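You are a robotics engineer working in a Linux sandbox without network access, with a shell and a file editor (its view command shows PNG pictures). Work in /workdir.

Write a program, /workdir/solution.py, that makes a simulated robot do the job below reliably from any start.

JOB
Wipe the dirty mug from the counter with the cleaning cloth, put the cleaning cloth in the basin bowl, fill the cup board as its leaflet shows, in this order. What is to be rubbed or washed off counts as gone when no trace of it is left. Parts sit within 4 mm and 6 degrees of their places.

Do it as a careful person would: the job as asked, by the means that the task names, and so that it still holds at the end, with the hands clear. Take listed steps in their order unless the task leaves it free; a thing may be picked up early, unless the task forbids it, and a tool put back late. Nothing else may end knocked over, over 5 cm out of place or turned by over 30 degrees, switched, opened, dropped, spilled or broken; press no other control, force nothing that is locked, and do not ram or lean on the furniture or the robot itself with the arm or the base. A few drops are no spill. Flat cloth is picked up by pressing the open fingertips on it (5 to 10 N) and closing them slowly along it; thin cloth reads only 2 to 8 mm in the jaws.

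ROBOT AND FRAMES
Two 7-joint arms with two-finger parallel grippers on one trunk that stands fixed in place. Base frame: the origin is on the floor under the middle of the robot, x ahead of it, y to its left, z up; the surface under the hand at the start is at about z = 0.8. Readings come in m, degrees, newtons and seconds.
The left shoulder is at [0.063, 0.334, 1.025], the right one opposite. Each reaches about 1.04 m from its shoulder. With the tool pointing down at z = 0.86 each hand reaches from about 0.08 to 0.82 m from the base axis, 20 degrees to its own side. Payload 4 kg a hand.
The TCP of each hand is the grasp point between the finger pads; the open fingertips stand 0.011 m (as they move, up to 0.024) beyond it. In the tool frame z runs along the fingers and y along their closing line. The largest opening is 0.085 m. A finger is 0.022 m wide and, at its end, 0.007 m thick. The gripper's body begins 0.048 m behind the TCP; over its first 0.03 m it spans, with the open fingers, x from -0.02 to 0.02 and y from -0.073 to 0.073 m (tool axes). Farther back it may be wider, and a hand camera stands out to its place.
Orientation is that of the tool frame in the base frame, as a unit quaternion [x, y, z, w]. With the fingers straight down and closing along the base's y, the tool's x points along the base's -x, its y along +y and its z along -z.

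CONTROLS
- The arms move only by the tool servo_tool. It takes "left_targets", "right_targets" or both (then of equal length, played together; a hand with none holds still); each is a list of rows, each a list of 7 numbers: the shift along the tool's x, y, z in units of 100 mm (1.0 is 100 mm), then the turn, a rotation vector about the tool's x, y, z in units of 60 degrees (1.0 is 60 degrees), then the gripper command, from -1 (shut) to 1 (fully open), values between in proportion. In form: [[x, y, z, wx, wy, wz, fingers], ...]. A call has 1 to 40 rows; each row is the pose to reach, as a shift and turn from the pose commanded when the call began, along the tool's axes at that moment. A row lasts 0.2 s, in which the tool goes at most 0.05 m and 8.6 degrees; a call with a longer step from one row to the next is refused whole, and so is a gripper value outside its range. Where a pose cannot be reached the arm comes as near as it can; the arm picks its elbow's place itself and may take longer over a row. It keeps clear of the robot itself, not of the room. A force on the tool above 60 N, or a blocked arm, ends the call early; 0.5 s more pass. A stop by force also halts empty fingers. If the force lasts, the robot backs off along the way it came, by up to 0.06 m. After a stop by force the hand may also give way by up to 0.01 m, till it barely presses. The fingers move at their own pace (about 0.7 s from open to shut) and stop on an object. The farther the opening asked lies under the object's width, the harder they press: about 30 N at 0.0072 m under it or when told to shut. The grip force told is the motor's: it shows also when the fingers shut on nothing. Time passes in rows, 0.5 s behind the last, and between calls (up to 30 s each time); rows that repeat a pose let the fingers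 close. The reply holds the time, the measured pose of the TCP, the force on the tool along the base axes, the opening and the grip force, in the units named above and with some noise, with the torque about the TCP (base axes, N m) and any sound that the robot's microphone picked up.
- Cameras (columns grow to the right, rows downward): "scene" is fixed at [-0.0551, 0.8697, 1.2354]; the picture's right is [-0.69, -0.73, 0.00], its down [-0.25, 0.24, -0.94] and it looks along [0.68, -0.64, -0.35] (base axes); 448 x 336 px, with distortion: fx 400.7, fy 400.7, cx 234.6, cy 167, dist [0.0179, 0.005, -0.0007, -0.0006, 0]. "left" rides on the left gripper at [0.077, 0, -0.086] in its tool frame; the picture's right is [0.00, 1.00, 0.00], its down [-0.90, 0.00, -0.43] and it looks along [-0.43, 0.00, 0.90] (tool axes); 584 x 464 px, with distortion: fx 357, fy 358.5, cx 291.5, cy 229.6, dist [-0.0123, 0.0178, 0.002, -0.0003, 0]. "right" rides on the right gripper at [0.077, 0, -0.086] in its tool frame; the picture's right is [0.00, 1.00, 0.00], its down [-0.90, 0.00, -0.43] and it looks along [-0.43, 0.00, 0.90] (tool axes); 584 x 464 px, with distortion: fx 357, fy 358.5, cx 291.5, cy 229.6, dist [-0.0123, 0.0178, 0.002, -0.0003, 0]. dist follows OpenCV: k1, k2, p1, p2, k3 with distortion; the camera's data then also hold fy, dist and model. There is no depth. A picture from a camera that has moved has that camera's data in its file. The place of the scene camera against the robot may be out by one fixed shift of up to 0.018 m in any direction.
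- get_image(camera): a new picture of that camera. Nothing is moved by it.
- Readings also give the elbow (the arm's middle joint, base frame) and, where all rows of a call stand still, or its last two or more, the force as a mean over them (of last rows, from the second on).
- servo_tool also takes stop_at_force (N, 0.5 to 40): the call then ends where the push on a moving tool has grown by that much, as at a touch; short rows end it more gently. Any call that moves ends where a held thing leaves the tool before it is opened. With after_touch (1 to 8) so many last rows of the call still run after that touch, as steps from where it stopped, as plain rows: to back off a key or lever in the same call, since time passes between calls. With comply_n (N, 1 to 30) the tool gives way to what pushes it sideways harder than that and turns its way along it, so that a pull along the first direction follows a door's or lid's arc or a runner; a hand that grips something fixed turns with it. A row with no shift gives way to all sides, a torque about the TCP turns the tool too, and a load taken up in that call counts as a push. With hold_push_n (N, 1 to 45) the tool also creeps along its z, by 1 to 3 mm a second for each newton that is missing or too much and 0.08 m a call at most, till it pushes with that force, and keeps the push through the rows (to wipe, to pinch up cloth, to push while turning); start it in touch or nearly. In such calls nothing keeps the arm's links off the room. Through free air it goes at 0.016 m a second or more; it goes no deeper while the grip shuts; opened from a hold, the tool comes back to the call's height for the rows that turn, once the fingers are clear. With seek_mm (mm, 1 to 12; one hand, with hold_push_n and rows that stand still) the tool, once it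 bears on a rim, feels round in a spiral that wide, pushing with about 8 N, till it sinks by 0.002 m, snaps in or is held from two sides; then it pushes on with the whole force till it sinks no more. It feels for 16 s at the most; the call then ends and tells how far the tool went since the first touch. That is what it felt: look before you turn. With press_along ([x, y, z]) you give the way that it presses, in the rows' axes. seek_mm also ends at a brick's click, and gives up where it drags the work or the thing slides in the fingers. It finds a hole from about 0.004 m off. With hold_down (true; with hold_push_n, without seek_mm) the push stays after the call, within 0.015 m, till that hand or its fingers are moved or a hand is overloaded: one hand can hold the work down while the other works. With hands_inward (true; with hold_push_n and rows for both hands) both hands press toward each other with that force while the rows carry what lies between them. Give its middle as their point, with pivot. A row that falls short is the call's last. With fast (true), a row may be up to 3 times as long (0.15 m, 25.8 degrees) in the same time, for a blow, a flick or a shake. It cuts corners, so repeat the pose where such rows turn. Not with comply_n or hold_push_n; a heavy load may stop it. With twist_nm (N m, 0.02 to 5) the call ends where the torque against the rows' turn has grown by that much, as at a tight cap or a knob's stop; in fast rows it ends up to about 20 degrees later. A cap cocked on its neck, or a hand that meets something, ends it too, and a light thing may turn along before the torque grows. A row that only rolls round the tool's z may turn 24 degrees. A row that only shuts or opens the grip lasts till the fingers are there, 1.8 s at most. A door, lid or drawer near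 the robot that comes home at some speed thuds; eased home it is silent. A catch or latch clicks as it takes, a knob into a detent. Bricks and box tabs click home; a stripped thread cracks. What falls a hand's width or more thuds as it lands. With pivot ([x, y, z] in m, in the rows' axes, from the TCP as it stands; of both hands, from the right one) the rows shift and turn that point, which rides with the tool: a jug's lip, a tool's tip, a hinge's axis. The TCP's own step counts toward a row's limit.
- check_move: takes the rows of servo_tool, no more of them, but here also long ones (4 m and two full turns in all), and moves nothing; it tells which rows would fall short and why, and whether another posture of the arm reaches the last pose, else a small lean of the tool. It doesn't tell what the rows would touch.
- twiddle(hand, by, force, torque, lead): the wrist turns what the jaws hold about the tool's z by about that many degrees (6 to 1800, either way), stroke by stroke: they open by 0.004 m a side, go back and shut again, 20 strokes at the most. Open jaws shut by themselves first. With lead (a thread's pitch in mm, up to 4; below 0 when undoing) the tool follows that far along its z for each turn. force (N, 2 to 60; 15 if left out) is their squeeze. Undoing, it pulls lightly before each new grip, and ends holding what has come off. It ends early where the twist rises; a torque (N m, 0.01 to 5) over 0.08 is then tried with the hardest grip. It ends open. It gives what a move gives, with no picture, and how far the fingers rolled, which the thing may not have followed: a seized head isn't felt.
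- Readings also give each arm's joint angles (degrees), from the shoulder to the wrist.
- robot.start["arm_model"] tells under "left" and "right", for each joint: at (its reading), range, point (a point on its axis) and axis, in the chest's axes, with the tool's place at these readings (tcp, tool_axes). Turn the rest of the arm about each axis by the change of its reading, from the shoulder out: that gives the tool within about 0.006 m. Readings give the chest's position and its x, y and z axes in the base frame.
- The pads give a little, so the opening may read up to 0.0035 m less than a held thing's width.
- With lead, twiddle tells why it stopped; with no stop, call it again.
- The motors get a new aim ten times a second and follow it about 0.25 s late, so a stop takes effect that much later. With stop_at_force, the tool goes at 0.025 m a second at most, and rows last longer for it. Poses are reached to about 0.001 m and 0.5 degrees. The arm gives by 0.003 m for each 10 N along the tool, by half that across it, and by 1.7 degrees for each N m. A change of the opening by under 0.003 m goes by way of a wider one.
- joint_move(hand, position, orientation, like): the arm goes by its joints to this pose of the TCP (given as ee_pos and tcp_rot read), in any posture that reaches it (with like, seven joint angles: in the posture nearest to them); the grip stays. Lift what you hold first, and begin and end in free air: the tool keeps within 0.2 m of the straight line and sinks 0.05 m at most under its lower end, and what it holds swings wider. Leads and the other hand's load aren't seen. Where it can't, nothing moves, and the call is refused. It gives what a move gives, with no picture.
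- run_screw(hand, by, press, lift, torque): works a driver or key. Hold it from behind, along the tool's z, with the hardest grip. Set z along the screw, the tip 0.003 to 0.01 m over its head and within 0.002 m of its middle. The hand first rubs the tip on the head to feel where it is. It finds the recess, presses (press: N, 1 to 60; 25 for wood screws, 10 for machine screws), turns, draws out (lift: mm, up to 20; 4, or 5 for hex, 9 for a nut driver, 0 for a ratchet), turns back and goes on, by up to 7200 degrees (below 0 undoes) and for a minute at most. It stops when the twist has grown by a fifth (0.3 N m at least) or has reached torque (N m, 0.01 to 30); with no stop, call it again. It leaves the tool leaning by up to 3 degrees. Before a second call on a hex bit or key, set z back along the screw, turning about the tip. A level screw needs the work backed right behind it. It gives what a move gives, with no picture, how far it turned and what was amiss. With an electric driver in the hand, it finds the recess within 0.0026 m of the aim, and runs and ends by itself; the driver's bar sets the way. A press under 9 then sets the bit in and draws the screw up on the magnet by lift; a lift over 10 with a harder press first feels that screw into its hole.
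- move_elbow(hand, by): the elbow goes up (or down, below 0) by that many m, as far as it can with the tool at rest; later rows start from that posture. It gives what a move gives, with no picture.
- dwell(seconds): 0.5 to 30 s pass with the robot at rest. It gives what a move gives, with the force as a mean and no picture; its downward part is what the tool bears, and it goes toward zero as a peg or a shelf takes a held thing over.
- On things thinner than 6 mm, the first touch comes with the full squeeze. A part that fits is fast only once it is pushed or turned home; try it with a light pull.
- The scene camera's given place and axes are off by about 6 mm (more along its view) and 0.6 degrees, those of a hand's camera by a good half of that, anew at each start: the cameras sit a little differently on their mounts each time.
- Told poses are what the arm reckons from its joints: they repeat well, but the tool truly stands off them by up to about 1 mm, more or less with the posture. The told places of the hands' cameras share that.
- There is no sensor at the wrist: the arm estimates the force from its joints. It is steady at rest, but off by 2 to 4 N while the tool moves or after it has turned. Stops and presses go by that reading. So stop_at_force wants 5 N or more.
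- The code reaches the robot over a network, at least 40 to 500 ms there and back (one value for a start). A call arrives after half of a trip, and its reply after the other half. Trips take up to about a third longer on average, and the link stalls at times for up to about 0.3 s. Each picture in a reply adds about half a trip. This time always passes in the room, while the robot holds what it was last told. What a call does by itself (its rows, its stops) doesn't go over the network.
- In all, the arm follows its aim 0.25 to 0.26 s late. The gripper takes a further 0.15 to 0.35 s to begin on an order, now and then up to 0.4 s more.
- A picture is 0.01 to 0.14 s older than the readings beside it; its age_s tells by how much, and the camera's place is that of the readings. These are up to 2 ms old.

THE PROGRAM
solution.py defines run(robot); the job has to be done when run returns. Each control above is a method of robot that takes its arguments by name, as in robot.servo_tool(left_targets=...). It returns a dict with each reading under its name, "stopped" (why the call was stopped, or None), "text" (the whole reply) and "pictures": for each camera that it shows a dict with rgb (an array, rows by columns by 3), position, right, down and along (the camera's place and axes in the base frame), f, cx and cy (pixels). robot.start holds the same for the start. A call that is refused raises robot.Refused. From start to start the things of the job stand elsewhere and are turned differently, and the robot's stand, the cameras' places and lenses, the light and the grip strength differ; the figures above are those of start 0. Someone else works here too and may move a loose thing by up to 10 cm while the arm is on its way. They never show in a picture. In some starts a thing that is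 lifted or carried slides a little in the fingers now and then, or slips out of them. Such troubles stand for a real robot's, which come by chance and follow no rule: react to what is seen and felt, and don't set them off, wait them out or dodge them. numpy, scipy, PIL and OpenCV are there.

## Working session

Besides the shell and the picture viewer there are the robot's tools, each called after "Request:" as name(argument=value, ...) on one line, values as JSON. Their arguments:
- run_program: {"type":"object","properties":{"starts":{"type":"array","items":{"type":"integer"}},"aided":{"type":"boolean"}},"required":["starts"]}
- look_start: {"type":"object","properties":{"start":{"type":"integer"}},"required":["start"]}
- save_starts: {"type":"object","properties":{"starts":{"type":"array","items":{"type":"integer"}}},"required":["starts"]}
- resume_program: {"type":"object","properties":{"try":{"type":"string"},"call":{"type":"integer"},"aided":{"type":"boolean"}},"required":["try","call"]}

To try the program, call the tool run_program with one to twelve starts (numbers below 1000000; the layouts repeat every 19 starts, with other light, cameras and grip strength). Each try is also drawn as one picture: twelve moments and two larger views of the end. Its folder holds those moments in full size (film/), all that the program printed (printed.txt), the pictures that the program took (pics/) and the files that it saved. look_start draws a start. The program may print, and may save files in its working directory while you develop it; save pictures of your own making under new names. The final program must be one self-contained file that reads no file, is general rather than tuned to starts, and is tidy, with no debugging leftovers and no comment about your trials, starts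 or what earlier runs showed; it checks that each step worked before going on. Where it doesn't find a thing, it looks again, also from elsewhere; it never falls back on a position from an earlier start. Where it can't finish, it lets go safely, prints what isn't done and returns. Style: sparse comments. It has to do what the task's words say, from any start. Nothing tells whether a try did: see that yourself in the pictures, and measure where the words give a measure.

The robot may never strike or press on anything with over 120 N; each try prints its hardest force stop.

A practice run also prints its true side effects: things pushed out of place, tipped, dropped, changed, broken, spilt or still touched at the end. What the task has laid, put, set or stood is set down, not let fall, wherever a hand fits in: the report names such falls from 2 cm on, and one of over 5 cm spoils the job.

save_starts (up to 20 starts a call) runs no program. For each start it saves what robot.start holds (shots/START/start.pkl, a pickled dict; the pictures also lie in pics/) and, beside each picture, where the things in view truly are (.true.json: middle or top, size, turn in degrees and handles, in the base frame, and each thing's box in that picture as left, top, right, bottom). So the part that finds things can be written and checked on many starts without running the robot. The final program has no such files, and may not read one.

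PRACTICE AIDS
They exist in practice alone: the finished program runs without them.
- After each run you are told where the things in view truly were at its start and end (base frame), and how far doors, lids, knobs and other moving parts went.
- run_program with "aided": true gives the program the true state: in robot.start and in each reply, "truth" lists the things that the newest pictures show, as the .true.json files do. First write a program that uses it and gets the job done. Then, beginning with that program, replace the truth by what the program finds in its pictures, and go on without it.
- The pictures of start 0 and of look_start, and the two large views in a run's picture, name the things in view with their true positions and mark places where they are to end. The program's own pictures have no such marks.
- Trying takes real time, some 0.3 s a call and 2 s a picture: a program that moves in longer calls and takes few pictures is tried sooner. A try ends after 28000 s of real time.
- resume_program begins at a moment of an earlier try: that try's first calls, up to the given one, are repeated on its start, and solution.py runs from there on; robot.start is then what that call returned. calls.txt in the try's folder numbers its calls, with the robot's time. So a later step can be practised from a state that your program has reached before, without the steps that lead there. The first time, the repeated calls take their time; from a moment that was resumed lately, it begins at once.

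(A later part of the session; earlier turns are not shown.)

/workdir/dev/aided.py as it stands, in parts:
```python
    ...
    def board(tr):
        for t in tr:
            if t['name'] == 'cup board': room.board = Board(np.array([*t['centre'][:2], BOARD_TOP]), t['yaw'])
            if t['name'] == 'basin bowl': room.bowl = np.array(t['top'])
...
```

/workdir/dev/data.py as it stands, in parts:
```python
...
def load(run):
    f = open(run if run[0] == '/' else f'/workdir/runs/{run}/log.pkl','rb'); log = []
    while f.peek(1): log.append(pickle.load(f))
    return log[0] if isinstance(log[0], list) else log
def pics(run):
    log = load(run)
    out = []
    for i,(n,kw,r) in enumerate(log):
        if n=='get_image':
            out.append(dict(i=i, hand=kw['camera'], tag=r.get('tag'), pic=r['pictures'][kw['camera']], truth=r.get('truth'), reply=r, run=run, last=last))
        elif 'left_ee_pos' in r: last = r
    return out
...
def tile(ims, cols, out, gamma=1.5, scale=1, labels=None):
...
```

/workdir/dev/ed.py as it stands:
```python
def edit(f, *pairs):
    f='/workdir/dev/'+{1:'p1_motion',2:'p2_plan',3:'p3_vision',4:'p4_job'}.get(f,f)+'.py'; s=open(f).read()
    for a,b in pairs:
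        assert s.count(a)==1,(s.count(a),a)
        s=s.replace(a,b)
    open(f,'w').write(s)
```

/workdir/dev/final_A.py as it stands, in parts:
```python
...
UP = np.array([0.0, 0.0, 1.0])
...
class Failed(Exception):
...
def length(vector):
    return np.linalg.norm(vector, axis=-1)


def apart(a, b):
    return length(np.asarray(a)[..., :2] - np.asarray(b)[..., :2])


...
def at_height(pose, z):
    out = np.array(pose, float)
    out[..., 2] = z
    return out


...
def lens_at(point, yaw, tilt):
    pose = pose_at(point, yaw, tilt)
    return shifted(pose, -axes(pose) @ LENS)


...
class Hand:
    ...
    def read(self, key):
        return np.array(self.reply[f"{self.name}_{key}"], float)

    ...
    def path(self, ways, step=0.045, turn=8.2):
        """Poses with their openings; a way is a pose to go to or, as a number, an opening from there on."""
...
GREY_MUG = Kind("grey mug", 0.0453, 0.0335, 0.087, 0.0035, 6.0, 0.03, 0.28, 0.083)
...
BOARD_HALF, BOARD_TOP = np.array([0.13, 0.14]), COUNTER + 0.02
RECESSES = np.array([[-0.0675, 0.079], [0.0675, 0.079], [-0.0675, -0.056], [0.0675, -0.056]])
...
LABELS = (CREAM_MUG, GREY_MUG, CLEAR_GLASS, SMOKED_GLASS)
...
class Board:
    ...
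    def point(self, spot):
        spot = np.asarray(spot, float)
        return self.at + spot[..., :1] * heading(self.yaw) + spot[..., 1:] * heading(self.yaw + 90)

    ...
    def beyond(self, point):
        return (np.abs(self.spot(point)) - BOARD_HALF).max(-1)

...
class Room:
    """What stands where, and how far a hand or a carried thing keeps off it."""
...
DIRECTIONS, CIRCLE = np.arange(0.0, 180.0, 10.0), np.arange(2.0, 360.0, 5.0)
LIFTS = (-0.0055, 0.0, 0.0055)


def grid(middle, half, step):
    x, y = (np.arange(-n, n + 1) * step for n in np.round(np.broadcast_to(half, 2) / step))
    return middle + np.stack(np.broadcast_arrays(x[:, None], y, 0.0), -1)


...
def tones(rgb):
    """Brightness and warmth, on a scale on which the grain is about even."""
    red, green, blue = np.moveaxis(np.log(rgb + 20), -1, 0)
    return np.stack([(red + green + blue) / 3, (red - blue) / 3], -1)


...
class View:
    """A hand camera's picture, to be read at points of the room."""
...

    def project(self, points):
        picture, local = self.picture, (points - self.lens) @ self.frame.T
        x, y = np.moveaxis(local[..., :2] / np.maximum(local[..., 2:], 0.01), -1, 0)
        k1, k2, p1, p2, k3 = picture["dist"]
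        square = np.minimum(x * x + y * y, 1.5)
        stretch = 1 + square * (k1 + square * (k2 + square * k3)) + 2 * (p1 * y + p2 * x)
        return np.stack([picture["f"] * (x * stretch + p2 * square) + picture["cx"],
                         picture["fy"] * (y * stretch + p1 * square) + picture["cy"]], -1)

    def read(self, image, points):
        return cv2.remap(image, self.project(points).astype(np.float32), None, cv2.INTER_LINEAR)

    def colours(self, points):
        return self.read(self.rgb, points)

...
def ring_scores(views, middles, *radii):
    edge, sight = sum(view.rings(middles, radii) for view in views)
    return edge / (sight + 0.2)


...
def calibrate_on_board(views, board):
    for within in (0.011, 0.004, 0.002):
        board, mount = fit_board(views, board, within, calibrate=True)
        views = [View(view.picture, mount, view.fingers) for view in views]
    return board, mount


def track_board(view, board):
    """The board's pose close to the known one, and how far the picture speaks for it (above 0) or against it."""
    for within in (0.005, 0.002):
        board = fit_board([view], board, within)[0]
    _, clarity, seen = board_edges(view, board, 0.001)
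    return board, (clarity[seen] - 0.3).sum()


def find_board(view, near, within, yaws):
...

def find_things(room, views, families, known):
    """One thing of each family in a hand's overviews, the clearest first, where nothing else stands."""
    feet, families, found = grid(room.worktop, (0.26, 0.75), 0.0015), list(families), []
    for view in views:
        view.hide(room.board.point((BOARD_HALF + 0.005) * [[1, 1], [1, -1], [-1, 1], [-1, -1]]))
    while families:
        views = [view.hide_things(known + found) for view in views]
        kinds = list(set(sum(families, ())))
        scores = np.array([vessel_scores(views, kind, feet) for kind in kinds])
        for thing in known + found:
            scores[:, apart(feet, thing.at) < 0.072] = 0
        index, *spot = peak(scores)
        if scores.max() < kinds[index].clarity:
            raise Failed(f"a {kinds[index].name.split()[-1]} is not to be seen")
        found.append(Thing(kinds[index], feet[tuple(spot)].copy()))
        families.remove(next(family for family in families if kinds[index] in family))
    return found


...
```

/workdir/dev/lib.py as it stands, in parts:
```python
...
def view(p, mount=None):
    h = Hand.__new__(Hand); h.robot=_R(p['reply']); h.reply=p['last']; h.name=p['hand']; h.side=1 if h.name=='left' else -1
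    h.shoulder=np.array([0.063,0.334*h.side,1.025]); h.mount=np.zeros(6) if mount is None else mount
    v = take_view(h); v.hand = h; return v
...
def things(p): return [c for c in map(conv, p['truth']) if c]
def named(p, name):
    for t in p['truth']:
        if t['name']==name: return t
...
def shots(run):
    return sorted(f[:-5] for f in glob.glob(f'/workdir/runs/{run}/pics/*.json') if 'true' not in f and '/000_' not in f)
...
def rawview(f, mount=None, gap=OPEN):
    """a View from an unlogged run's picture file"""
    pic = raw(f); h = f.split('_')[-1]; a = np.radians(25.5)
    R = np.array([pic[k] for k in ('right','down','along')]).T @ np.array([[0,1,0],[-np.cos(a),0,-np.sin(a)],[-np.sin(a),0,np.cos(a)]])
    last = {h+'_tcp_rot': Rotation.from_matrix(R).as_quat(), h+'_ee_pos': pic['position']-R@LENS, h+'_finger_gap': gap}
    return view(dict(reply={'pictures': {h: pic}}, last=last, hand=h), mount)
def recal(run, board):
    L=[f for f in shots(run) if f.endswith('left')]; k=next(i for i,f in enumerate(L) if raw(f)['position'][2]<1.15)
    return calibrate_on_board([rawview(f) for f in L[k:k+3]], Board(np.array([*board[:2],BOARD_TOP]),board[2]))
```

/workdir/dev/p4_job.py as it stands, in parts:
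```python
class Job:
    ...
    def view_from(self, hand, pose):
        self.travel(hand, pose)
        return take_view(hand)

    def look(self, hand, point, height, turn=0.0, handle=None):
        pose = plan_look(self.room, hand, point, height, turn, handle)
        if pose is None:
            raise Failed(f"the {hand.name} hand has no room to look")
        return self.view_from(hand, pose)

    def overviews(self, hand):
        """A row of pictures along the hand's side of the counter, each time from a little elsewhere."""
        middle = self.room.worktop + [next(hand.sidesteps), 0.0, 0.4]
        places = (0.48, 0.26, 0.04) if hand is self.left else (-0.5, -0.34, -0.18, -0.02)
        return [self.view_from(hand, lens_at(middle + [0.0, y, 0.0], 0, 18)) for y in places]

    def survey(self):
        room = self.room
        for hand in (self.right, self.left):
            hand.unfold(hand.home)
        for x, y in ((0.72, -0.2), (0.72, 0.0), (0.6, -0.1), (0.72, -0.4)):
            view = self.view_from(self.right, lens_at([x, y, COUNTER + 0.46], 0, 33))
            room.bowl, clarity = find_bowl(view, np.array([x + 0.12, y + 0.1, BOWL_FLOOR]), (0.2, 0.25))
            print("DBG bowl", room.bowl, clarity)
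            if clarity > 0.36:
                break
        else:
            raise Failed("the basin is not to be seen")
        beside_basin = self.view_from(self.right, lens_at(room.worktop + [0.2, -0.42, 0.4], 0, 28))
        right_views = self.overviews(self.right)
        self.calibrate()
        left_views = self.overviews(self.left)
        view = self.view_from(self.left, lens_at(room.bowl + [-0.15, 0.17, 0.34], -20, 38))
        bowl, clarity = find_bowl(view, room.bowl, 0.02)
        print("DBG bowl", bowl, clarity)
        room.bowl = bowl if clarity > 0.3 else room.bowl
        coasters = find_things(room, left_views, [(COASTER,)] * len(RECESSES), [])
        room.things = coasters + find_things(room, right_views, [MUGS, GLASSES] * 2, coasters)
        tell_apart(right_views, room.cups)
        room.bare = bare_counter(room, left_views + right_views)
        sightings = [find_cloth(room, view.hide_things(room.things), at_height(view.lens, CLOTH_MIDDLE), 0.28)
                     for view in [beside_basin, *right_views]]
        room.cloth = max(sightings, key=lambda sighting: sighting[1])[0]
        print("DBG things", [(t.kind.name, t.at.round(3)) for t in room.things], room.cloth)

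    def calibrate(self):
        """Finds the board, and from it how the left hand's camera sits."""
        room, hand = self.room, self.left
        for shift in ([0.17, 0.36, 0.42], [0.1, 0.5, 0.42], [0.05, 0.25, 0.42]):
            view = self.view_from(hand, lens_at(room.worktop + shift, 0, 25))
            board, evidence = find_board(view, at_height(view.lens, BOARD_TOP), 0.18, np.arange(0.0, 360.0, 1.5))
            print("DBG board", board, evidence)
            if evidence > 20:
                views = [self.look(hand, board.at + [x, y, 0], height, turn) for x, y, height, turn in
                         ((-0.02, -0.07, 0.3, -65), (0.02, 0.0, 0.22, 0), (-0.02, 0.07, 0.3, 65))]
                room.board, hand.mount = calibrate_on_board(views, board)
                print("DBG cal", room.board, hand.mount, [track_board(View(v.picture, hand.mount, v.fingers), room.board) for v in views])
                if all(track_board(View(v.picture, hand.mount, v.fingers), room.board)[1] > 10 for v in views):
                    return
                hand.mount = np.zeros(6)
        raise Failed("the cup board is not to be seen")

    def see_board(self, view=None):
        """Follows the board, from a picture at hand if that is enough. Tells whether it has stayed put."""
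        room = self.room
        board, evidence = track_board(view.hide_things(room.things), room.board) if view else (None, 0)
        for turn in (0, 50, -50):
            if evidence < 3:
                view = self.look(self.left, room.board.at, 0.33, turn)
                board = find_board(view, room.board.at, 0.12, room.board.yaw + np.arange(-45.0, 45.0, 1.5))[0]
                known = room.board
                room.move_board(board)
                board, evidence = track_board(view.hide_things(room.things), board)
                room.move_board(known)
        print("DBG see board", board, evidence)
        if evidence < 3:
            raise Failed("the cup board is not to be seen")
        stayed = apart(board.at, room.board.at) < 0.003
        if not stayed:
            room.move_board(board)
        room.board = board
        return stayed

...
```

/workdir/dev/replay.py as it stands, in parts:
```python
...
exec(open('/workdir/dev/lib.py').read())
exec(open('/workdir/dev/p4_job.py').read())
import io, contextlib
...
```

```bash
cd /workdir; python3 - <<'E'
exec(open('/workdir/dev/ed.py').read())
edit(3,('''def find_things(room, views, families, known):''','''def shows_labels(view, board):
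    """Whether there is writing below the recesses, as there is if the board is taken the right way round."""
    strips = [board.point(recess + grid([0, -0.0625, 0], (0.04, 0.004), 0.001)[..., :2]) for recess in RECESSES]
    return np.abs(np.diff([tones(view.colours(strip))[..., 0].mean(1) for strip in strips])).mean() > 0.025


def calibrate_on_mugs(room, views):
    """How the camera sits, as far as its overviews tell: so that a mug's rim falls together in them."""
    rims = grid(room.worktop + UP * GREY_MUG.height, (0.26, 0.75), 0.0015)
    radii, leads = (GREY_MUG.radius, GREY_MUG.radius - GREY_MUG.wall), np.arange(-0.02, 0.021, 0.002)
    return FORWARD * max(leads, key=lambda lead: ring_scores(views, rims - lead * views[0].frame[2], *radii).max())


def find_things(room, views, families, known):'''),
('''LIFTS = (-0.0055, 0.0, 0.0055)
''','''LIFTS, FORWARD = (-0.0055, 0.0, 0.0055), np.eye(6)[2]
'''),
('''    def project(self, points):''','''    def remounted(self, mount):
        return View(self.picture, mount, self.fingers)

    def project(self, points):'''),
('''        views = [View(view.picture, mount, view.fingers) for view in views]
''','''        views = [view.remounted(mount) for view in views]
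'''))
E
cat > /tmp/c.py <<'E'
exec(open('/workdir/dev/lib.py').read())
import time
runs=sorted(os.path.basename(r) for r in glob.glob('/workdir/runs/01[56]*'))[int(sys.argv[1])::2]
for run in runs:
    P=[p for p in pics(run) if p['hand']=='right']; room=Room(); room.bowl=np.array(named(P[0],'basin bowl')['top'])
    O=[view(p) for p in P if p['tag'].split('/')[-1]=='overviews'][:4]; t0=time.time()
    print(run, round(1000*calibrate_on_mugs(room,O)[2]), round(time.time()-t0), end=' | ', flush=True)
for run in sorted(os.path.basename(r) for r in glob.glob('/workdir/runs/017*'))[int(sys.argv[1])::2]:
    F=[f for f in shots(run) if f.endswith('right')]; O=[rawview(f) for f in F[2:6]]
    room=Room(); room.bowl=O[0].lens+[0.39,0.5,0]
    print(run, room.bowl[:2], round(1000*calibrate_on_mugs(room,O)[2]),flush=True)
E
(python3 /tmp/c.py 0 > /tmp/c0.txt 2>&1 & python3 /tmp/c.py 1 > /tmp/c1.txt 2>&1; wait); cat /tmp/c0.txt /tmp/c1.txt | tr -d "'"
```

```text
015_start15 -2 4 | 015_start18 -4 3 | 015_start38 -8 4 | 015_start41 4 3 | 015_start44 -2 3 | 015_start51 -4 3 | 016_start2 -2 4 | 016_start42 -2 3 | 016_start47 0 3 | 016_start50 -4 3 | 016_start55 -2 3 | 016_start60 -2 4 | 017_start1000 [ 0.8481 -0.0043] -2
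017_start1002 [0.8469 0.0057] -2
017_start1004 [0.8983 0.0127] -4
017_start1006 [0.793  0.0026] 2
017_start1008 [0.9444 0.0029] -2
017_start1010 [0.797  0.0481] -8
015_start168 4 3 | 015_start2 -2 3 | 015_start39 -6 4 | 015_start43 -4 4 | 015_start49 -4 3 | 015_start8 -6 3 | 016_start40 -2 3 | 016_start45 4 3 | 016_start48 -2 4 | 016_start52 -20 3 | 016_start57 4 3 | 016_start63 8 4 | 017_start1001 [0.8926 0.0507] -2
017_start1003 [ 0.8399 -0.001 ] 2
017_start1005 [ 0.8422 -0.0511] -2
017_start1007 [ 0.8384 -0.0018] -6
017_start1009 [ 0.8384 -0.0987] 0
017_start1011 [ 0.8938 -0.0947] 2
```

```bash
cd /workdir; python3 - <<'E'
exec(open('/workdir/dev/ed.py').read())
s=open('/workdir/dev/p3_vision.py').read()
a=s[s.index('def calibrate_on_mugs'):s.index('def find_things')]
edit(3,(a,'''def calibrate_on_cups(room, views):
    """How the camera sits, as far as its overviews tell: so that the cups' rims fall together in them."""
    def match(lead):
        feet = grid(room.worktop - lead * views[0].frame[2], (0.26, 0.75), 0.0015)
        return sum(ring_scores(views, feet + UP * kind.height, kind.radius, kind.radius - kind.wall).max()
                   for kind in LABELS)

    return FORWARD * max(np.arange(-0.02, 0.021, 0.002), key=match)


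'''))
E
sed -i 's/calibrate_on_mugs/calibrate_on_cups/; s/01\[56\]/01[3456]/' /tmp/c.py
(python3 /tmp/c.py 0 > /tmp/c0.txt 2>&1 & python3 /tmp/c.py 1 > /tmp/c1.txt 2>&1; wait); cat /tmp/c0.txt /tmp/c1.txt | tr -d "'"
```

```text
013_start0 -2 10 | 013_start13 -2 11 | 013_start16 0 10 | 013_start3 -2 12 | 013_start4 -10 12 | 013_start7 6 11 | 014_start10 6 11 | 014_start15 -2 11 | 014_start21 4 11 | 014_start28 2 11 | 014_start33 -2 11 | 014_start7 6 11 | 015_start15 -2 11 | 015_start18 -4 11 | 015_start38 -6 10 | 015_start41 4 10 | 015_start44 0 10 | 015_start51 -4 10 | 016_start2 -2 10 | 016_start42 -4 9 | 016_start47 0 10 | 016_start50 -4 10 | 016_start55 2 9 | 016_start60 0 10 | 017_start1000 [ 0.8481 -0.0043] -2
017_start1002 [0.8469 0.0057] -2
017_start1004 [0.8983 0.0127] 4
017_start1006 [0.793  0.0026] 2
017_start1008 [0.9444 0.0029] -2
017_start1010 [0.797  0.0481] -6
013_start1 -2 9 | 013_start14 8 10 | 013_start21 4 10 | 013_start37 -4 11 | 013_start6 4 12 | 013_start9 2 11 | 014_start12 6 11 | 014_start17 -2 11 | 014_start24 -8 11 | 014_start30 4 12 | 014_start4 -10 11 | 014_start8 -4 11 | 015_start168 2 11 | 015_start2 -2 11 | 015_start39 -6 10 | 015_start43 -4 10 | 015_start49 -2 10 | 015_start8 -4 10 | 016_start40 -2 10 | 016_start45 6 9 | 016_start48 -2 9 | 016_start52 4 10 | 016_start57 4 9 | 016_start63 8 10 | 017_start1001 [0.8926 0.0507] 0
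017_start1003 [ 0.8399 -0.001 ] 2
017_start1005 [ 0.8422 -0.0511] -4
017_start1007 [ 0.8384 -0.0018] -6
017_start1009 [ 0.8384 -0.0987] 0
017_start1011 [ 0.8938 -0.0947] 4
```

```bash
cd /workdir; python3 - <<'E'
exec(open('/workdir/dev/ed.py').read())
s=open('/workdir/dev/p4_job.py').read()
a=s[s.index('    def calibrate(self):'):s.index('    def see_board')]
edit(4,(a,'''    def calibrate(self):
        """Finds the board, and from it how the left hand's camera sits."""
        room, hand = self.room, self.left
        for shift in ([0.17, 0.36, 0.42], [0.1, 0.5, 0.42], [0.05, 0.25, 0.42]):
            first = self.view_from(hand, lens_at(room.worktop + shift, 0, 25))
            near, yaws = at_height(first.lens, BOARD_TOP), np.arange(0.0, 360.0, 1.5)
            guesses = [(*find_board(first.remounted(mount), near, 0.18, yaws), mount)
                       for mount in np.outer([-0.009, 0.0, 0.009], FORWARD)]
            board, evidence, hand.mount = max(guesses, key=lambda guess: guess[1])
            print("DBG board", guesses)
            if evidence > 30:
                views = [self.look(hand, board.at + [x, y, 0], height, turn) for x, y, height, turn in
                         ((-0.02, -0.07, 0.3, -65), (0.02, 0.0, 0.22, 0), (-0.02, 0.07, 0.3, 65))]
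                room.board, hand.mount = calibrate_on_board(views, board)
                evidence = min(track_board(view.remounted(hand.mount), room.board)[1] for view in views)
                print("DBG cal", room.board, hand.mount, evidence)
                if evidence > 25 and shows_labels(first.remounted(hand.mount), room.board):
                    return
        raise Failed("the cup board is not to be seen")

'''),
('''        right_views = self.overviews(self.right)
        self.calibrate()
''','''        right_views = self.overviews(self.right)
        self.right.mount += calibrate_on_cups(room, right_views)
        right_views = [view.remounted(self.right.mount) for view in right_views]
        print("DBG right mount", self.right.mount)
        self.calibrate()
'''))
edit(3,('''    """How the camera sits, as far as its overviews tell: so that the cups' rims fall together in them."""''','''    """The shift of the camera along its view by which the cups' rims fall together in its overviews."""'''))
E
cat > dev/resurvey.py <<'E'
"""replays the survey on recorded pictures, with the cameras pushed along their view: resurvey.py glob part parts errors"""
exec(open('/workdir/dev/lib.py').read())
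src=open('/workdir/dev/p4_job.py').read(); exec('\n'.join(l for l in src.split('\n') if '"DBG' not in l))
import time
class Stub:
    start=pickle.load(open('/workdir/shots/0/start.pkl','rb'))
Hand.unfold=lambda s,p:True
_sl=shows_labels
def lab(view,board):
    strips = [board.point(recess + grid([0, -0.0625, 0], (0.04, 0.004), 0.001)[..., :2]) for recess in RECESSES]
    return np.abs(np.diff([tones(view.colours(strip))[..., 0].mean(1) for strip in strips])).mean()
def shows_labels(v,b):
    global L; L=[round(float(lab(v,Board(b.at,b.yaw+q))),3) for q in (0,90,180,270)]; return _sl(v,b)
for run in sorted(os.path.basename(r) for r in glob.glob('/workdir/runs/'+sys.argv[1]))[int(sys.argv[2])::int(sys.argv[3])]:
    base=None
    for e in eval(sys.argv[4]):
        F=iter(shots(run)); job=Job(Stub); t0=time.time()
        def vf(hand,pose):
            f=next(F); assert f.endswith(hand.name); v=rawview(f)
            if base: v.picture['position']=v.picture['position']+(base[hand.name]-e)*v.picture['along']
            return v.remounted(hand.mount)
        job.view_from=vf
        try: job.survey()
        except Exception as x: print(run,e,'FAIL',repr(x)); continue
        r=job.room; now=dict(left=job.left.mount[2],right=job.right.mount[2],room=r); base=base or now; b=base['room']
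        print(run,e,'mounts',round(1000*now['left']),round(1000*now['right']),'board',r.board.at[:2].round(3),round(r.board.yaw,1),L,'things off',round(1000*max(min(apart(t.at,o.at) for o in b.things if o.kind is t.kind) for t in r.things)),'bare',len(r.bare),round(time.time()-t0),flush=True)
E
(python3 dev/resurvey.py '017*' 0 2 '[0,-0.016,0.016]' > /tmp/c0.txt 2>&1 & python3 dev/resurvey.py '017*' 1 2 '[0,-0.016,0.016]' > /tmp/c1.txt 2>&1; wait); cat /tmp/c0.txt /tmp/c1.txt
```

```text
Still running in the background as job /tmp/bash_jobs.1000/061b67107ccd (pid 9161).
```

```bash
cd /workdir; cat runs/017_start1008/printed.txt | head -20; ls runs/017_start1008; sed -n 1,8p runs/017_start1008/calls.txt | cut -c1-200; cat dev/slides.py; ls dev
```

```text
Trouble: the fingers don't get onto the rim of the grey mug
Trouble: the grey mug doesn't come to sit in its place
Trouble: the grey mug doesn't come to sit in its place
Trouble: the fingers don't get onto the rim of the grey mug
Trouble: the grey mug slipped from the fingers
Giving up, as the grey mug slipped from the fingers. Not done: fill the cup board; take the hands clear.
calls.txt
film
film.png
pics
printed.txt
solution.py
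1 7.8 s joint_move
2 15.0 s joint_move
3 18.8 s servo_tool
4 19.2 s get_image
5 22.4 s servo_tool
6 22.7 s get_image
7 25.4 s servo_tool
8 25.7 s get_image
"""true offset of the held thing after each call of a carry, where it is unusual"""
exec(open('/workdir/dev/lib.py').read())
import re
K={k.name:k for k in (COASTER,*MUGS,*GLASSES)}
for run in sys.argv[1:]:
    log=load(run); cur=None; n=0
    def flush():
        if cur and any(r[2]>4 or abs(r[1][2])>5.5 for r in cur['rows']):
            print(run,cur['kind'].name, ' | '.join(f"#{r[0]} {r[5]} dt{r[6]:.1f} d{r[1]} tilt{r[2]} gap{r[3]} f{r[4]}" for r in cur['rows']))
    for line in open(f'/workdir/runs/{run}/printed.txt'):
        m = re.match(r'DBG carry (\D+) (left|right) ', line)
        if m: flush(); cur=dict(kind=K[m[1]],hand=m[2],ref=None,rows=[],done=False); n+=1
        m = re.match(r'#(\d+) t', line)
        if m and cur and not cur['done']:
            r=log[int(m[1])][2]; h=cur['hand']; tag=r['tag'].split('/')[-1]
            if tag not in('carry','set_down') or not r.get('truth'): continue
            H=Hand.__new__(Hand); H.reply=r; H.name=h; H.shoulder=np.array([0.063,0.334*(1 if h=='left' else -1),1.025]); pose=H.measured()
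            T=[t for t in things(r) if t.kind is cur['kind']]
            if not T: continue
            t=min(T,key=lambda t:length(t.top-pose[:3]))
            if cur['ref'] is None:
                if r[h+'_grip_force']>8: cur['ref']=(t,pose,r['t'])
                continue
            if 0.023<H.gap<0.025: cur['done']=True; continue
            foot,_=carried(cur['ref'][0],cur['ref'][1],pose)
            cur['rows'].append((m[1],np.round((t.at-foot)*1000).astype(int),t.tilt,H.gap,r[h+'_grip_force'],tag[0],r['t']-cur['ref'][2]))
    flush()
aided.py
audit.py
bare.pkl
base.py
build.sh
collect.py
data.py
ed.py
fake.py
final_A.py
kin.py
layouts.py
lib.py
logger.py
mkheld.py
mkloc.py
mont.py
p1_motion.py
p2_plan.py
p3_vision.py
p4_job.py
plan_test.py
replay.py
resurvey.py
slides.py
slips.py
stops.py
stress.py
vis0.py
```

```bash
cd /workdir; cat /tmp/c0.txt /tmp/c1.txt | cut -c10-; cat > /tmp/d.py <<'E'
exec(open('/workdir/dev/lib.py').read())
for run in sorted(os.path.basename(r) for r in glob.glob('/workdir/runs/01[23456]*')):
    try: log=load(run)
    except Exception as e: continue
    prev=None; out=[]; non=0
    for i,(n,kw,r) in enumerate(log):
        if 'left_ee_pos' in r: L=np.array(r['left_ee_pos'])
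        b=r.get('truth') and named(r,'cup board')
        if not b: continue
        c=np.array(b['centre'])
        if prev is not None and apart(c,prev[0])>0.008 and not (r.get('left_grip_force',0)>5 and 'make_room' in r.get('tag','')):
            B=Board(c,b['yaw']); on=sum(B.beyond(t.at)<0 and t.at[2]<.83 for t in things(r))
            out.append((i,r.get('tag'),(c-prev[0])[:2].round(3),round(b['yaw']-prev[1]),'on',on,'hand',round(float(length(L-c)),2)))
        prev=(c,b['yaw'])
    if out: print(run,out,flush=True)
E
python3 /tmp/d.py
```

```text
 coaster 0.5298033
 coaster 0.521465
 coaster 0.49163973
 coaster 0.48665377
 cream mug 0.51490855
 grey mug 0.4883131
 smoked glass 0.41718298
 clear glass 0.37197068
1000 0 mounts 1 -2 board [0.646 0.382] -83.2 [0.139, 0.009, 0.009, 0.01] things off 0 bare 388 39
 coaster 0.52830684
 coaster 0.5191055
 coaster 0.4897072
 coaster 0.48628822
 cream mug 0.51490855
 grey mug 0.4883131
 smoked glass 0.41718298
 clear glass 0.37197068
1000 -0.016 mounts -16 -16 board [0.646 0.382] -83.2 [0.139, 0.009, 0.009, 0.01] things off 2 bare 388 40
 coaster 0.5287535
 coaster 0.5231776
 coaster 0.49354023
 coaster 0.49029872
 cream mug 0.51490855
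 grey mug 0.4883131
 smoked glass 0.41718298
 clear glass 0.37197068
1000 0.016 mounts 16 16 board [0.646 0.382] -83.2 [0.139, 0.009, 0.009, 0.01] things off 0 bare 387 37
 coaster 0.52578676
 coaster 0.5200342
 coaster 0.49824917
 coaster 0.4672035
 smoked glass 0.45492172
 grey mug 0.43661213
 cream mug 0.39565796
 clear glass 0.2785723
1002 0 mounts -11 -2 board [0.683 0.38 ] -86.9 [0.078, 0.009, 0.009, 0.01] things off 0 bare 389 37
 coaster 0.5290693
 coaster 0.5195339
 coaster 0.49683475
 coaster 0.46762678
 grey mug 0.4736128
 smoked glass 0.4463138
 cream mug 0.40125504
 clear glass 0.2839287
1002 -0.016 mounts -16 -10 board [0.683 0.38 ] -86.9 [0.078, 0.009, 0.009, 0.01] things off 3 bare 375 39
1002 0.016 FAIL Failed('the cup board is not to be seen')
 coaster 0.5082881
 coaster 0.5076893
 coaster 0.50556713
 coaster 0.5003792
 cream mug 0.5188682
 grey mug 0.41558295
 smoked glass 0.41524413
 clear glass 0.40756488
1004 0 mounts 7 4 board [0.701 0.369] -82.5 [0.093, 0.008, 0.008, 0.01] things off 0 bare 345 39
 coaster 0.5065177
 coaster 0.5091194
 coaster 0.5019015
 coaster 0.49498236
 cream mug 0.5303402
 smoked glass 0.42669496
 cream mug 0.41000244
 clear glass 0.39346492
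1004 -0.016 mounts -16 -18 board [0.701 0.369] -82.5 [0.093, 0.008, 0.008, 0.01] things off 3 bare 349 41
 coaster 0.50686854
 coaster 0.506714
 coaster 0.5050946
 coaster 0.50134784
 cream mug 0.5303402
 smoked glass 0.42669496
 cream mug 0.41000244
 clear glass 0.39346492
1004 0.016 mounts 16 14 board [0.701 0.369] -82.5 [0.093, 0.009, 0.008, 0.01] things off 3 bare 349 41
 coaster 0.539414
 coaster 0.5132684
 coaster 0.50285
 coaster 0.50212616
 cream mug 0.5004312
 grey mug 0.4910801
 smoked glass 0.44489622
 clear glass 0.3286088
1006 0 mounts 5 4 board [0.624 0.373] -88.6 [0.09, 0.008, 0.009, 0.009] things off 0 bare 400 38
 coaster 0.5401286
 coaster 0.5165597
 coaster 0.5093813
 coaster 0.50235575
 cream mug 0.5004312
 grey mug 0.4910801
 smoked glass 0.44489622
 clear glass 0.3286088
1006 -0.016 mounts -16 -16 board [0.624 0.373] -88.6 [0.091, 0.008, 0.009, 0.009] things off 0 bare 400 35
1006 0.016 FAIL Failed('the cup board is not to be seen')
 coaster 0.5194982
 coaster 0.490895
 coaster 0.4936906
 coaster 0.47691342
 smoked glass 0.51056206
 grey mug 0.4788856
 cream mug 0.45853394
 clear glass 0.38162157
1008 0 mounts -3 0 board [0.757 0.372] -85.9 [0.061, 0.009, 0.009, 0.01] things off 0 bare 422 38
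 coaster 0.5194483
 coaster 0.49186498
 coaster 0.48450845
 coaster 0.4798163
 grey mug 0.50193954
 smoked glass 0.49196255
 cream mug 0.4705999
 clear glass 0.37346017
1008 -0.016 mounts -16 -18 board [0.757 0.372] -85.9 [0.061, 0.009, 0.009, 0.01] things off 0 bare 428 37
 coaster 0.51366186
 coaster 0.4951551
 coaster 0.5015862
 coaster 0.4794883
 grey mug 0.50193954
 smoked glass 0.49196255
 cream mug 0.4705999
 clear glass 0.37346017
1008 0.016 mounts 16 14 board [0.757 0.372] -85.9 [0.061, 0.009, 0.009, 0.01] things off 2 bare 428 36
 coaster 0.5191745
 coaster 0.50683296
 coaster 0.5034206
 coaster 0.4745702
 grey mug 0.5315887
 smoked glass 0.51971936
 cream mug 0.5100786
 clear glass 0.33466074
1010 0 mounts -1 -6 board [0.587 0.432] 92.7 [0.1, 0.011, 0.014, 0.011] things off 0 bare 401 35
 coaster 0.51438886
 coaster 0.5101453
 coaster 0.4998173
 coaster 0.4798073
 grey mug 0.5315887
 smoked glass 0.51971936
 cream mug 0.5100786
 clear glass 0.33466074
1010 -0.016 mounts -16 -16 board [0.587 0.432] 92.7 [0.1, 0.011, 0.014, 0.011] things off 0 bare 401 34
1010 0.016 FAIL Failed('the cup board is not to be seen')
 coaster 0.52406365
 coaster 0.5078543
 coaster 0.5055766
 coaster 0.4763595
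 grey mug 0.52848256
 cream mug 0.49130064
 smoked glass 0.4496805
 clear glass 0.27488068
1001 0 mounts 4 0 board [0.699 0.443] -93.3 [0.114, 0.01, 0.013, 0.012] things off 0 bare 433 37
 coaster 0.5220728
 coaster 0.5061241
 coaster 0.50201976
 coaster 0.47729066
 grey mug 0.54563826
 cream mug 0.4791639
 smoked glass 0.43887675
 clear glass 0.28057662
1001 -0.016 mounts -16 -18 board [0.699 0.443] -93.3 [0.115, 0.01, 0.013, 0.012] things off 2 bare 433 39
1001 0.016 FAIL Failed('the cup board is not to be seen')
 coaster 0.49478623
 coaster 0.49091613
 coaster 0.48234642
 coaster 0.45574695
 cream mug 0.54438883
 grey mug 0.5402689
 smoked glass 0.5168189
 clear glass 0.3613139
1003 0 mounts -11 2 board [0.666 0.379] -90.8 [0.056, 0.01, 0.009, 0.01] things off 0 bare 428 36
 coaster 0.5028134
 coaster 0.49952048
 coaster 0.48177937
 coaster 0.45177558
 grey mug 0.5404747
 smoked glass 0.5164724
 cream mug 0.50239325
 clear glass 0.36662155
1003 -0.016 mounts -16 -16 board [0.666 0.379] -90.8 [0.056, 0.01, 0.009, 0.01] things off 3 bare 399 38
1003 0.016 FAIL Failed('the cup board is not to be seen')
 coaster 0.5174447
 coaster 0.4965257
 coaster 0.4871173
 coaster 0.47914428
 smoked glass 0.47417688
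 cream mug 0.47268674
 grey mug 0.4671031
 clear glass 0.4066881
1005 0 mounts -2 -4 board [0.62  0.324] -86.9 [0.104, 0.008, 0.008, 0.009] things off 0 bare 408 40
 coaster 0.5173164
 coaster 0.49652
 coaster 0.48955452
 coaster 0.4791322
 smoked glass 0.47417688
 cream mug 0.47268674
 grey mug 0.4671031
 clear glass 0.4066881
1005 -0.016 mounts -16 -16 board [0.62  0.324] -86.9 [0.104, 0.008, 0.008, 0.009] things off 0 bare 408 41
1005 0.016 FAIL Failed('the cup board is not to be seen')
 coaster 0.50259584
 coaster 0.49759185
 coaster 0.4633165
 coaster 0.451863
 grey mug 0.53932166
 cream mug 0.54600704
 smoked glass 0.43996036
 clear glass 0.377943
1007 0 mounts -6 -6 board [0.614 0.405] -90.6 [0.07, 0.007, 0.007, 0.011] things off 0 bare 413 40
 coaster 0.5053178
 coaster 0.49848977
 coaster 0.46646675
 coaster 0.45369387
 grey mug 0.53932166
 cream mug 0.54600704
 smoked glass 0.43996036
 clear glass 0.377943
1007 -0.016 mounts -16 -16 board [0.614 0.405] -90.6 [0.07, 0.007, 0.007, 0.011] things off 0 bare 413 37
1007 0.016 FAIL Failed('the cup board is not to be seen')
 coaster 0.5091415
 coaster 0.507842
 coaster 0.48759925
 coaster 0.48297942
 smoked glass 0.4786283
 cream mug 0.44459546
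 grey mug 0.41603884
 clear glass 0.40745434
1009 0 mounts -5 2 board [0.651 0.28 ] -87.3 [0.081, 0.009, 0.008, 0.009] things off 0 bare 417 38
 coaster 0.5098239
 coaster 0.5076787
 coaster 0.49224767
 coaster 0.48609087
 smoked glass 0.4786283
 cream mug 0.44459546
 grey mug 0.41603884
 clear glass 0.40745434
1009 -0.016 mounts -16 -16 board [0.651 0.28 ] -87.3 [0.081, 0.009, 0.008, 0.009] things off 0 bare 417 38
1009 0.016 FAIL Failed('the cup board is not to be seen')
 coaster 0.50973994
 coaster 0.5013077
 coaster 0.4893732
 coaster 0.45550913
 grey mug 0.5398897
 cream mug 0.53663915
 smoked glass 0.45095965
 clear glass 0.2706194
1011 0 mounts -3 4 board [0.721 0.27 ] -87.1 [0.109, 0.009, 0.01, 0.01] things off 0 bare 419 36
 coaster 0.5097676
 coaster 0.50120443
 coaster 0.48531112
 coaster 0.4568604
 grey mug 0.5398897
 cream mug 0.53663915
 smoked glass 0.45095965
 clear glass 0.2706194
1011 -0.016 mounts -16 -16 board [0.721 0.27 ] -87.2 [0.109, 0.009, 0.01, 0.01] things off 2 bare 419 33
 coaster 0.52275443
 coaster 0.5081949
 coaster 0.50034165
 coaster 0.45984283
 grey mug 0.5407162
 cream mug 0.51101255
 smoked glass 0.43452185
 clear glass 0.28002223
1011 0.016 mounts 16 14 board [0.721 0.27 ] -87.1 [0.108, 0.009, 0.01, 0.01] things off 4 bare 425 33
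014_start24 [(104, 'place_on_board/make_room_for_handles/travel', array([-0.01 ,  0.024]), 0, 'on', np.int64(0), 'hand', 0.1)]
```

```bash
cd /workdir; sed -i 's/^for _f in (.*$/for _f in ("p1_motion","p2_plan","p3_vision"): exec("".join(l for l in open(f"\/workdir\/dev\/{_f}.py") if "\\"DBG" not in l))/' dev/lib.py; sed -n 3p dev/lib.py; cat > /tmp/e.py <<'E'
exec(open('/workdir/dev/lib.py').read())
run='017_start1008'; b,m=recal(run,(0.757,0.372,-85.9)); L=[f for f in shots(run) if f.endswith('left')]
calls=open(f'/workdir/runs/{run}/calls.txt').read().split('\n'); ims=[];lab=[]
for f in L[12:42]:
    v=rawview(f,m); n=int(os.path.basename(f)[:3])
    if apart(v.lens,b.at)<0.22:
        bb,e=find_board(v,b.at,0.12,b.yaw+np.arange(-20,20,1.5)); print(n,calls[n-3],v.lens,bb.at[:2],round(bb.yaw,1),round(e)); ims.append(v.rgb); lab.append(n)
tile(ims[:16],4,'/tmp/t.png',scale=0.5,labels=lab)
E
cat > /tmp/f.py <<'E'
exec(open('/workdir/dev/lib.py').read())
for run,d in (('017_start1002',-11),('017_start1006',5),('017_start1010',-1),('017_start1000',1)):
    v=rawview([f for f in shots(run) if f.endswith('left')][0]); o=[]
    for e in range(-12,13,2):
        b,ev=find_board(v.remounted(FORWARD*(d+e)/1000),at_height(v.lens,BOARD_TOP),0.18,np.arange(0,360,1.5)); o.append(f'{e}:{ev:.0f}/{b.yaw:.0f}')
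    print(run,*o)
E
python3 /tmp/f.py > /tmp/f.txt & python3 /tmp/e.py; wait; cat /tmp/f.txt
```

```text
for _f in ("p1_motion","p2_plan","p3_vision"): exec("".join(l for l in open(f"/workdir/dev/{_f}.py") if "\"DBG" not in l))
130 128 375.1 s servo_tool [0.7569 0.3711 1.1526] [0.7575 0.3719] -85.9 99
132 130 378.9 s servo_tool [0.7792 0.3728 0.982 ] [0.7576 0.3718] -86.0 36
141 139 396.2 s get_image [0.7378 0.4008 1.1525] [0.7393 0.401 ] -86.1 102
143 141 400.5 s servo_tool [0.761  0.4022 0.9819] [0.7397 0.4013] -86.3 36
151 149 418.2 s servo_tool [0.7273 0.4013 1.1525] [0.7892 0.3774] -86.4 81
161 159 438.3 s get_image [0.8721 0.3622 1.0091] [0.7879 0.3767] -86.5 25
167 165 449.8 s get_image [0.8716 0.3149 1.0036] [0.7881 0.3775] -86.6 24
177 175 472.9 s servo_tool [0.8694 0.4973 1.0088] [0.8316 0.4867] -86.6 -6
184 182 485.9 s get_image [0.8622 0.4493 1.0041] [0.7881 0.3769] -86.5 33
193 191 509.7 s servo_tool [0.76   0.3914 0.9812] [0.7893 0.3776] -86.4 16
200 198 520.9 s get_image [0.7365 0.306  1.0034] [0.7887 0.3777] -86.4 31
210 208 539.5 s servo_tool [0.7733 0.3643 0.9813] [0.7895 0.3775] -86.5 13
216 214 560.0 s servo_tool [0.7273 0.4414 1.0041] [0.7886 0.3773] -86.2 34
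227 225 586.0 s servo_tool [0.8502 0.5084 1.0606] [0.8334 0.4618] -86.7 -12
233 231 600.9 s servo_tool [0.8625 0.45   1.0782] [0.7887 0.3772] -86.6 19
236 234 613.2 s servo_tool [0.8517 0.5076 1.062 ] [0.8326 0.4826] -86.6 -21
240 238 623.0 s servo_tool [0.8517 0.507  1.0606] [0.832  0.4887] -86.6 -18
017_start1002 -12:11/-177 -10:21/-177 -8:15/-87 -6:31/-87 -4:47/-87 -2:79/-87 0:98/-87 2:103/-87 4:95/-87 6:74/-87 8:42/-87 10:20/-87 12:25/3
017_start1006 -12:17/2 -10:25/1 -8:17/-88 -6:43/-88 -4:73/-88 -2:100/-89 0:112/-89 2:107/-89 4:85/-89 6:49/-89 8:25/-89 10:13/-89 12:-10/90
017_start1010 -12:19/-177 -10:30/-177 -8:23/93 -6:34/93 -4:57/93 -2:82/93 0:100/93 2:101/93 4:86/93 6:61/93 8:28/93 10:-1/93 12:7/3
017_start1000 -12:21/-174 -10:16/-83 -8:30/-83 -6:51/-83 -4:74/-83 -2:100/-83 0:114/-83 2:110/-83 4:87/-83 6:50/-83 8:26/-84 10:12/-84 12:13/-173
```

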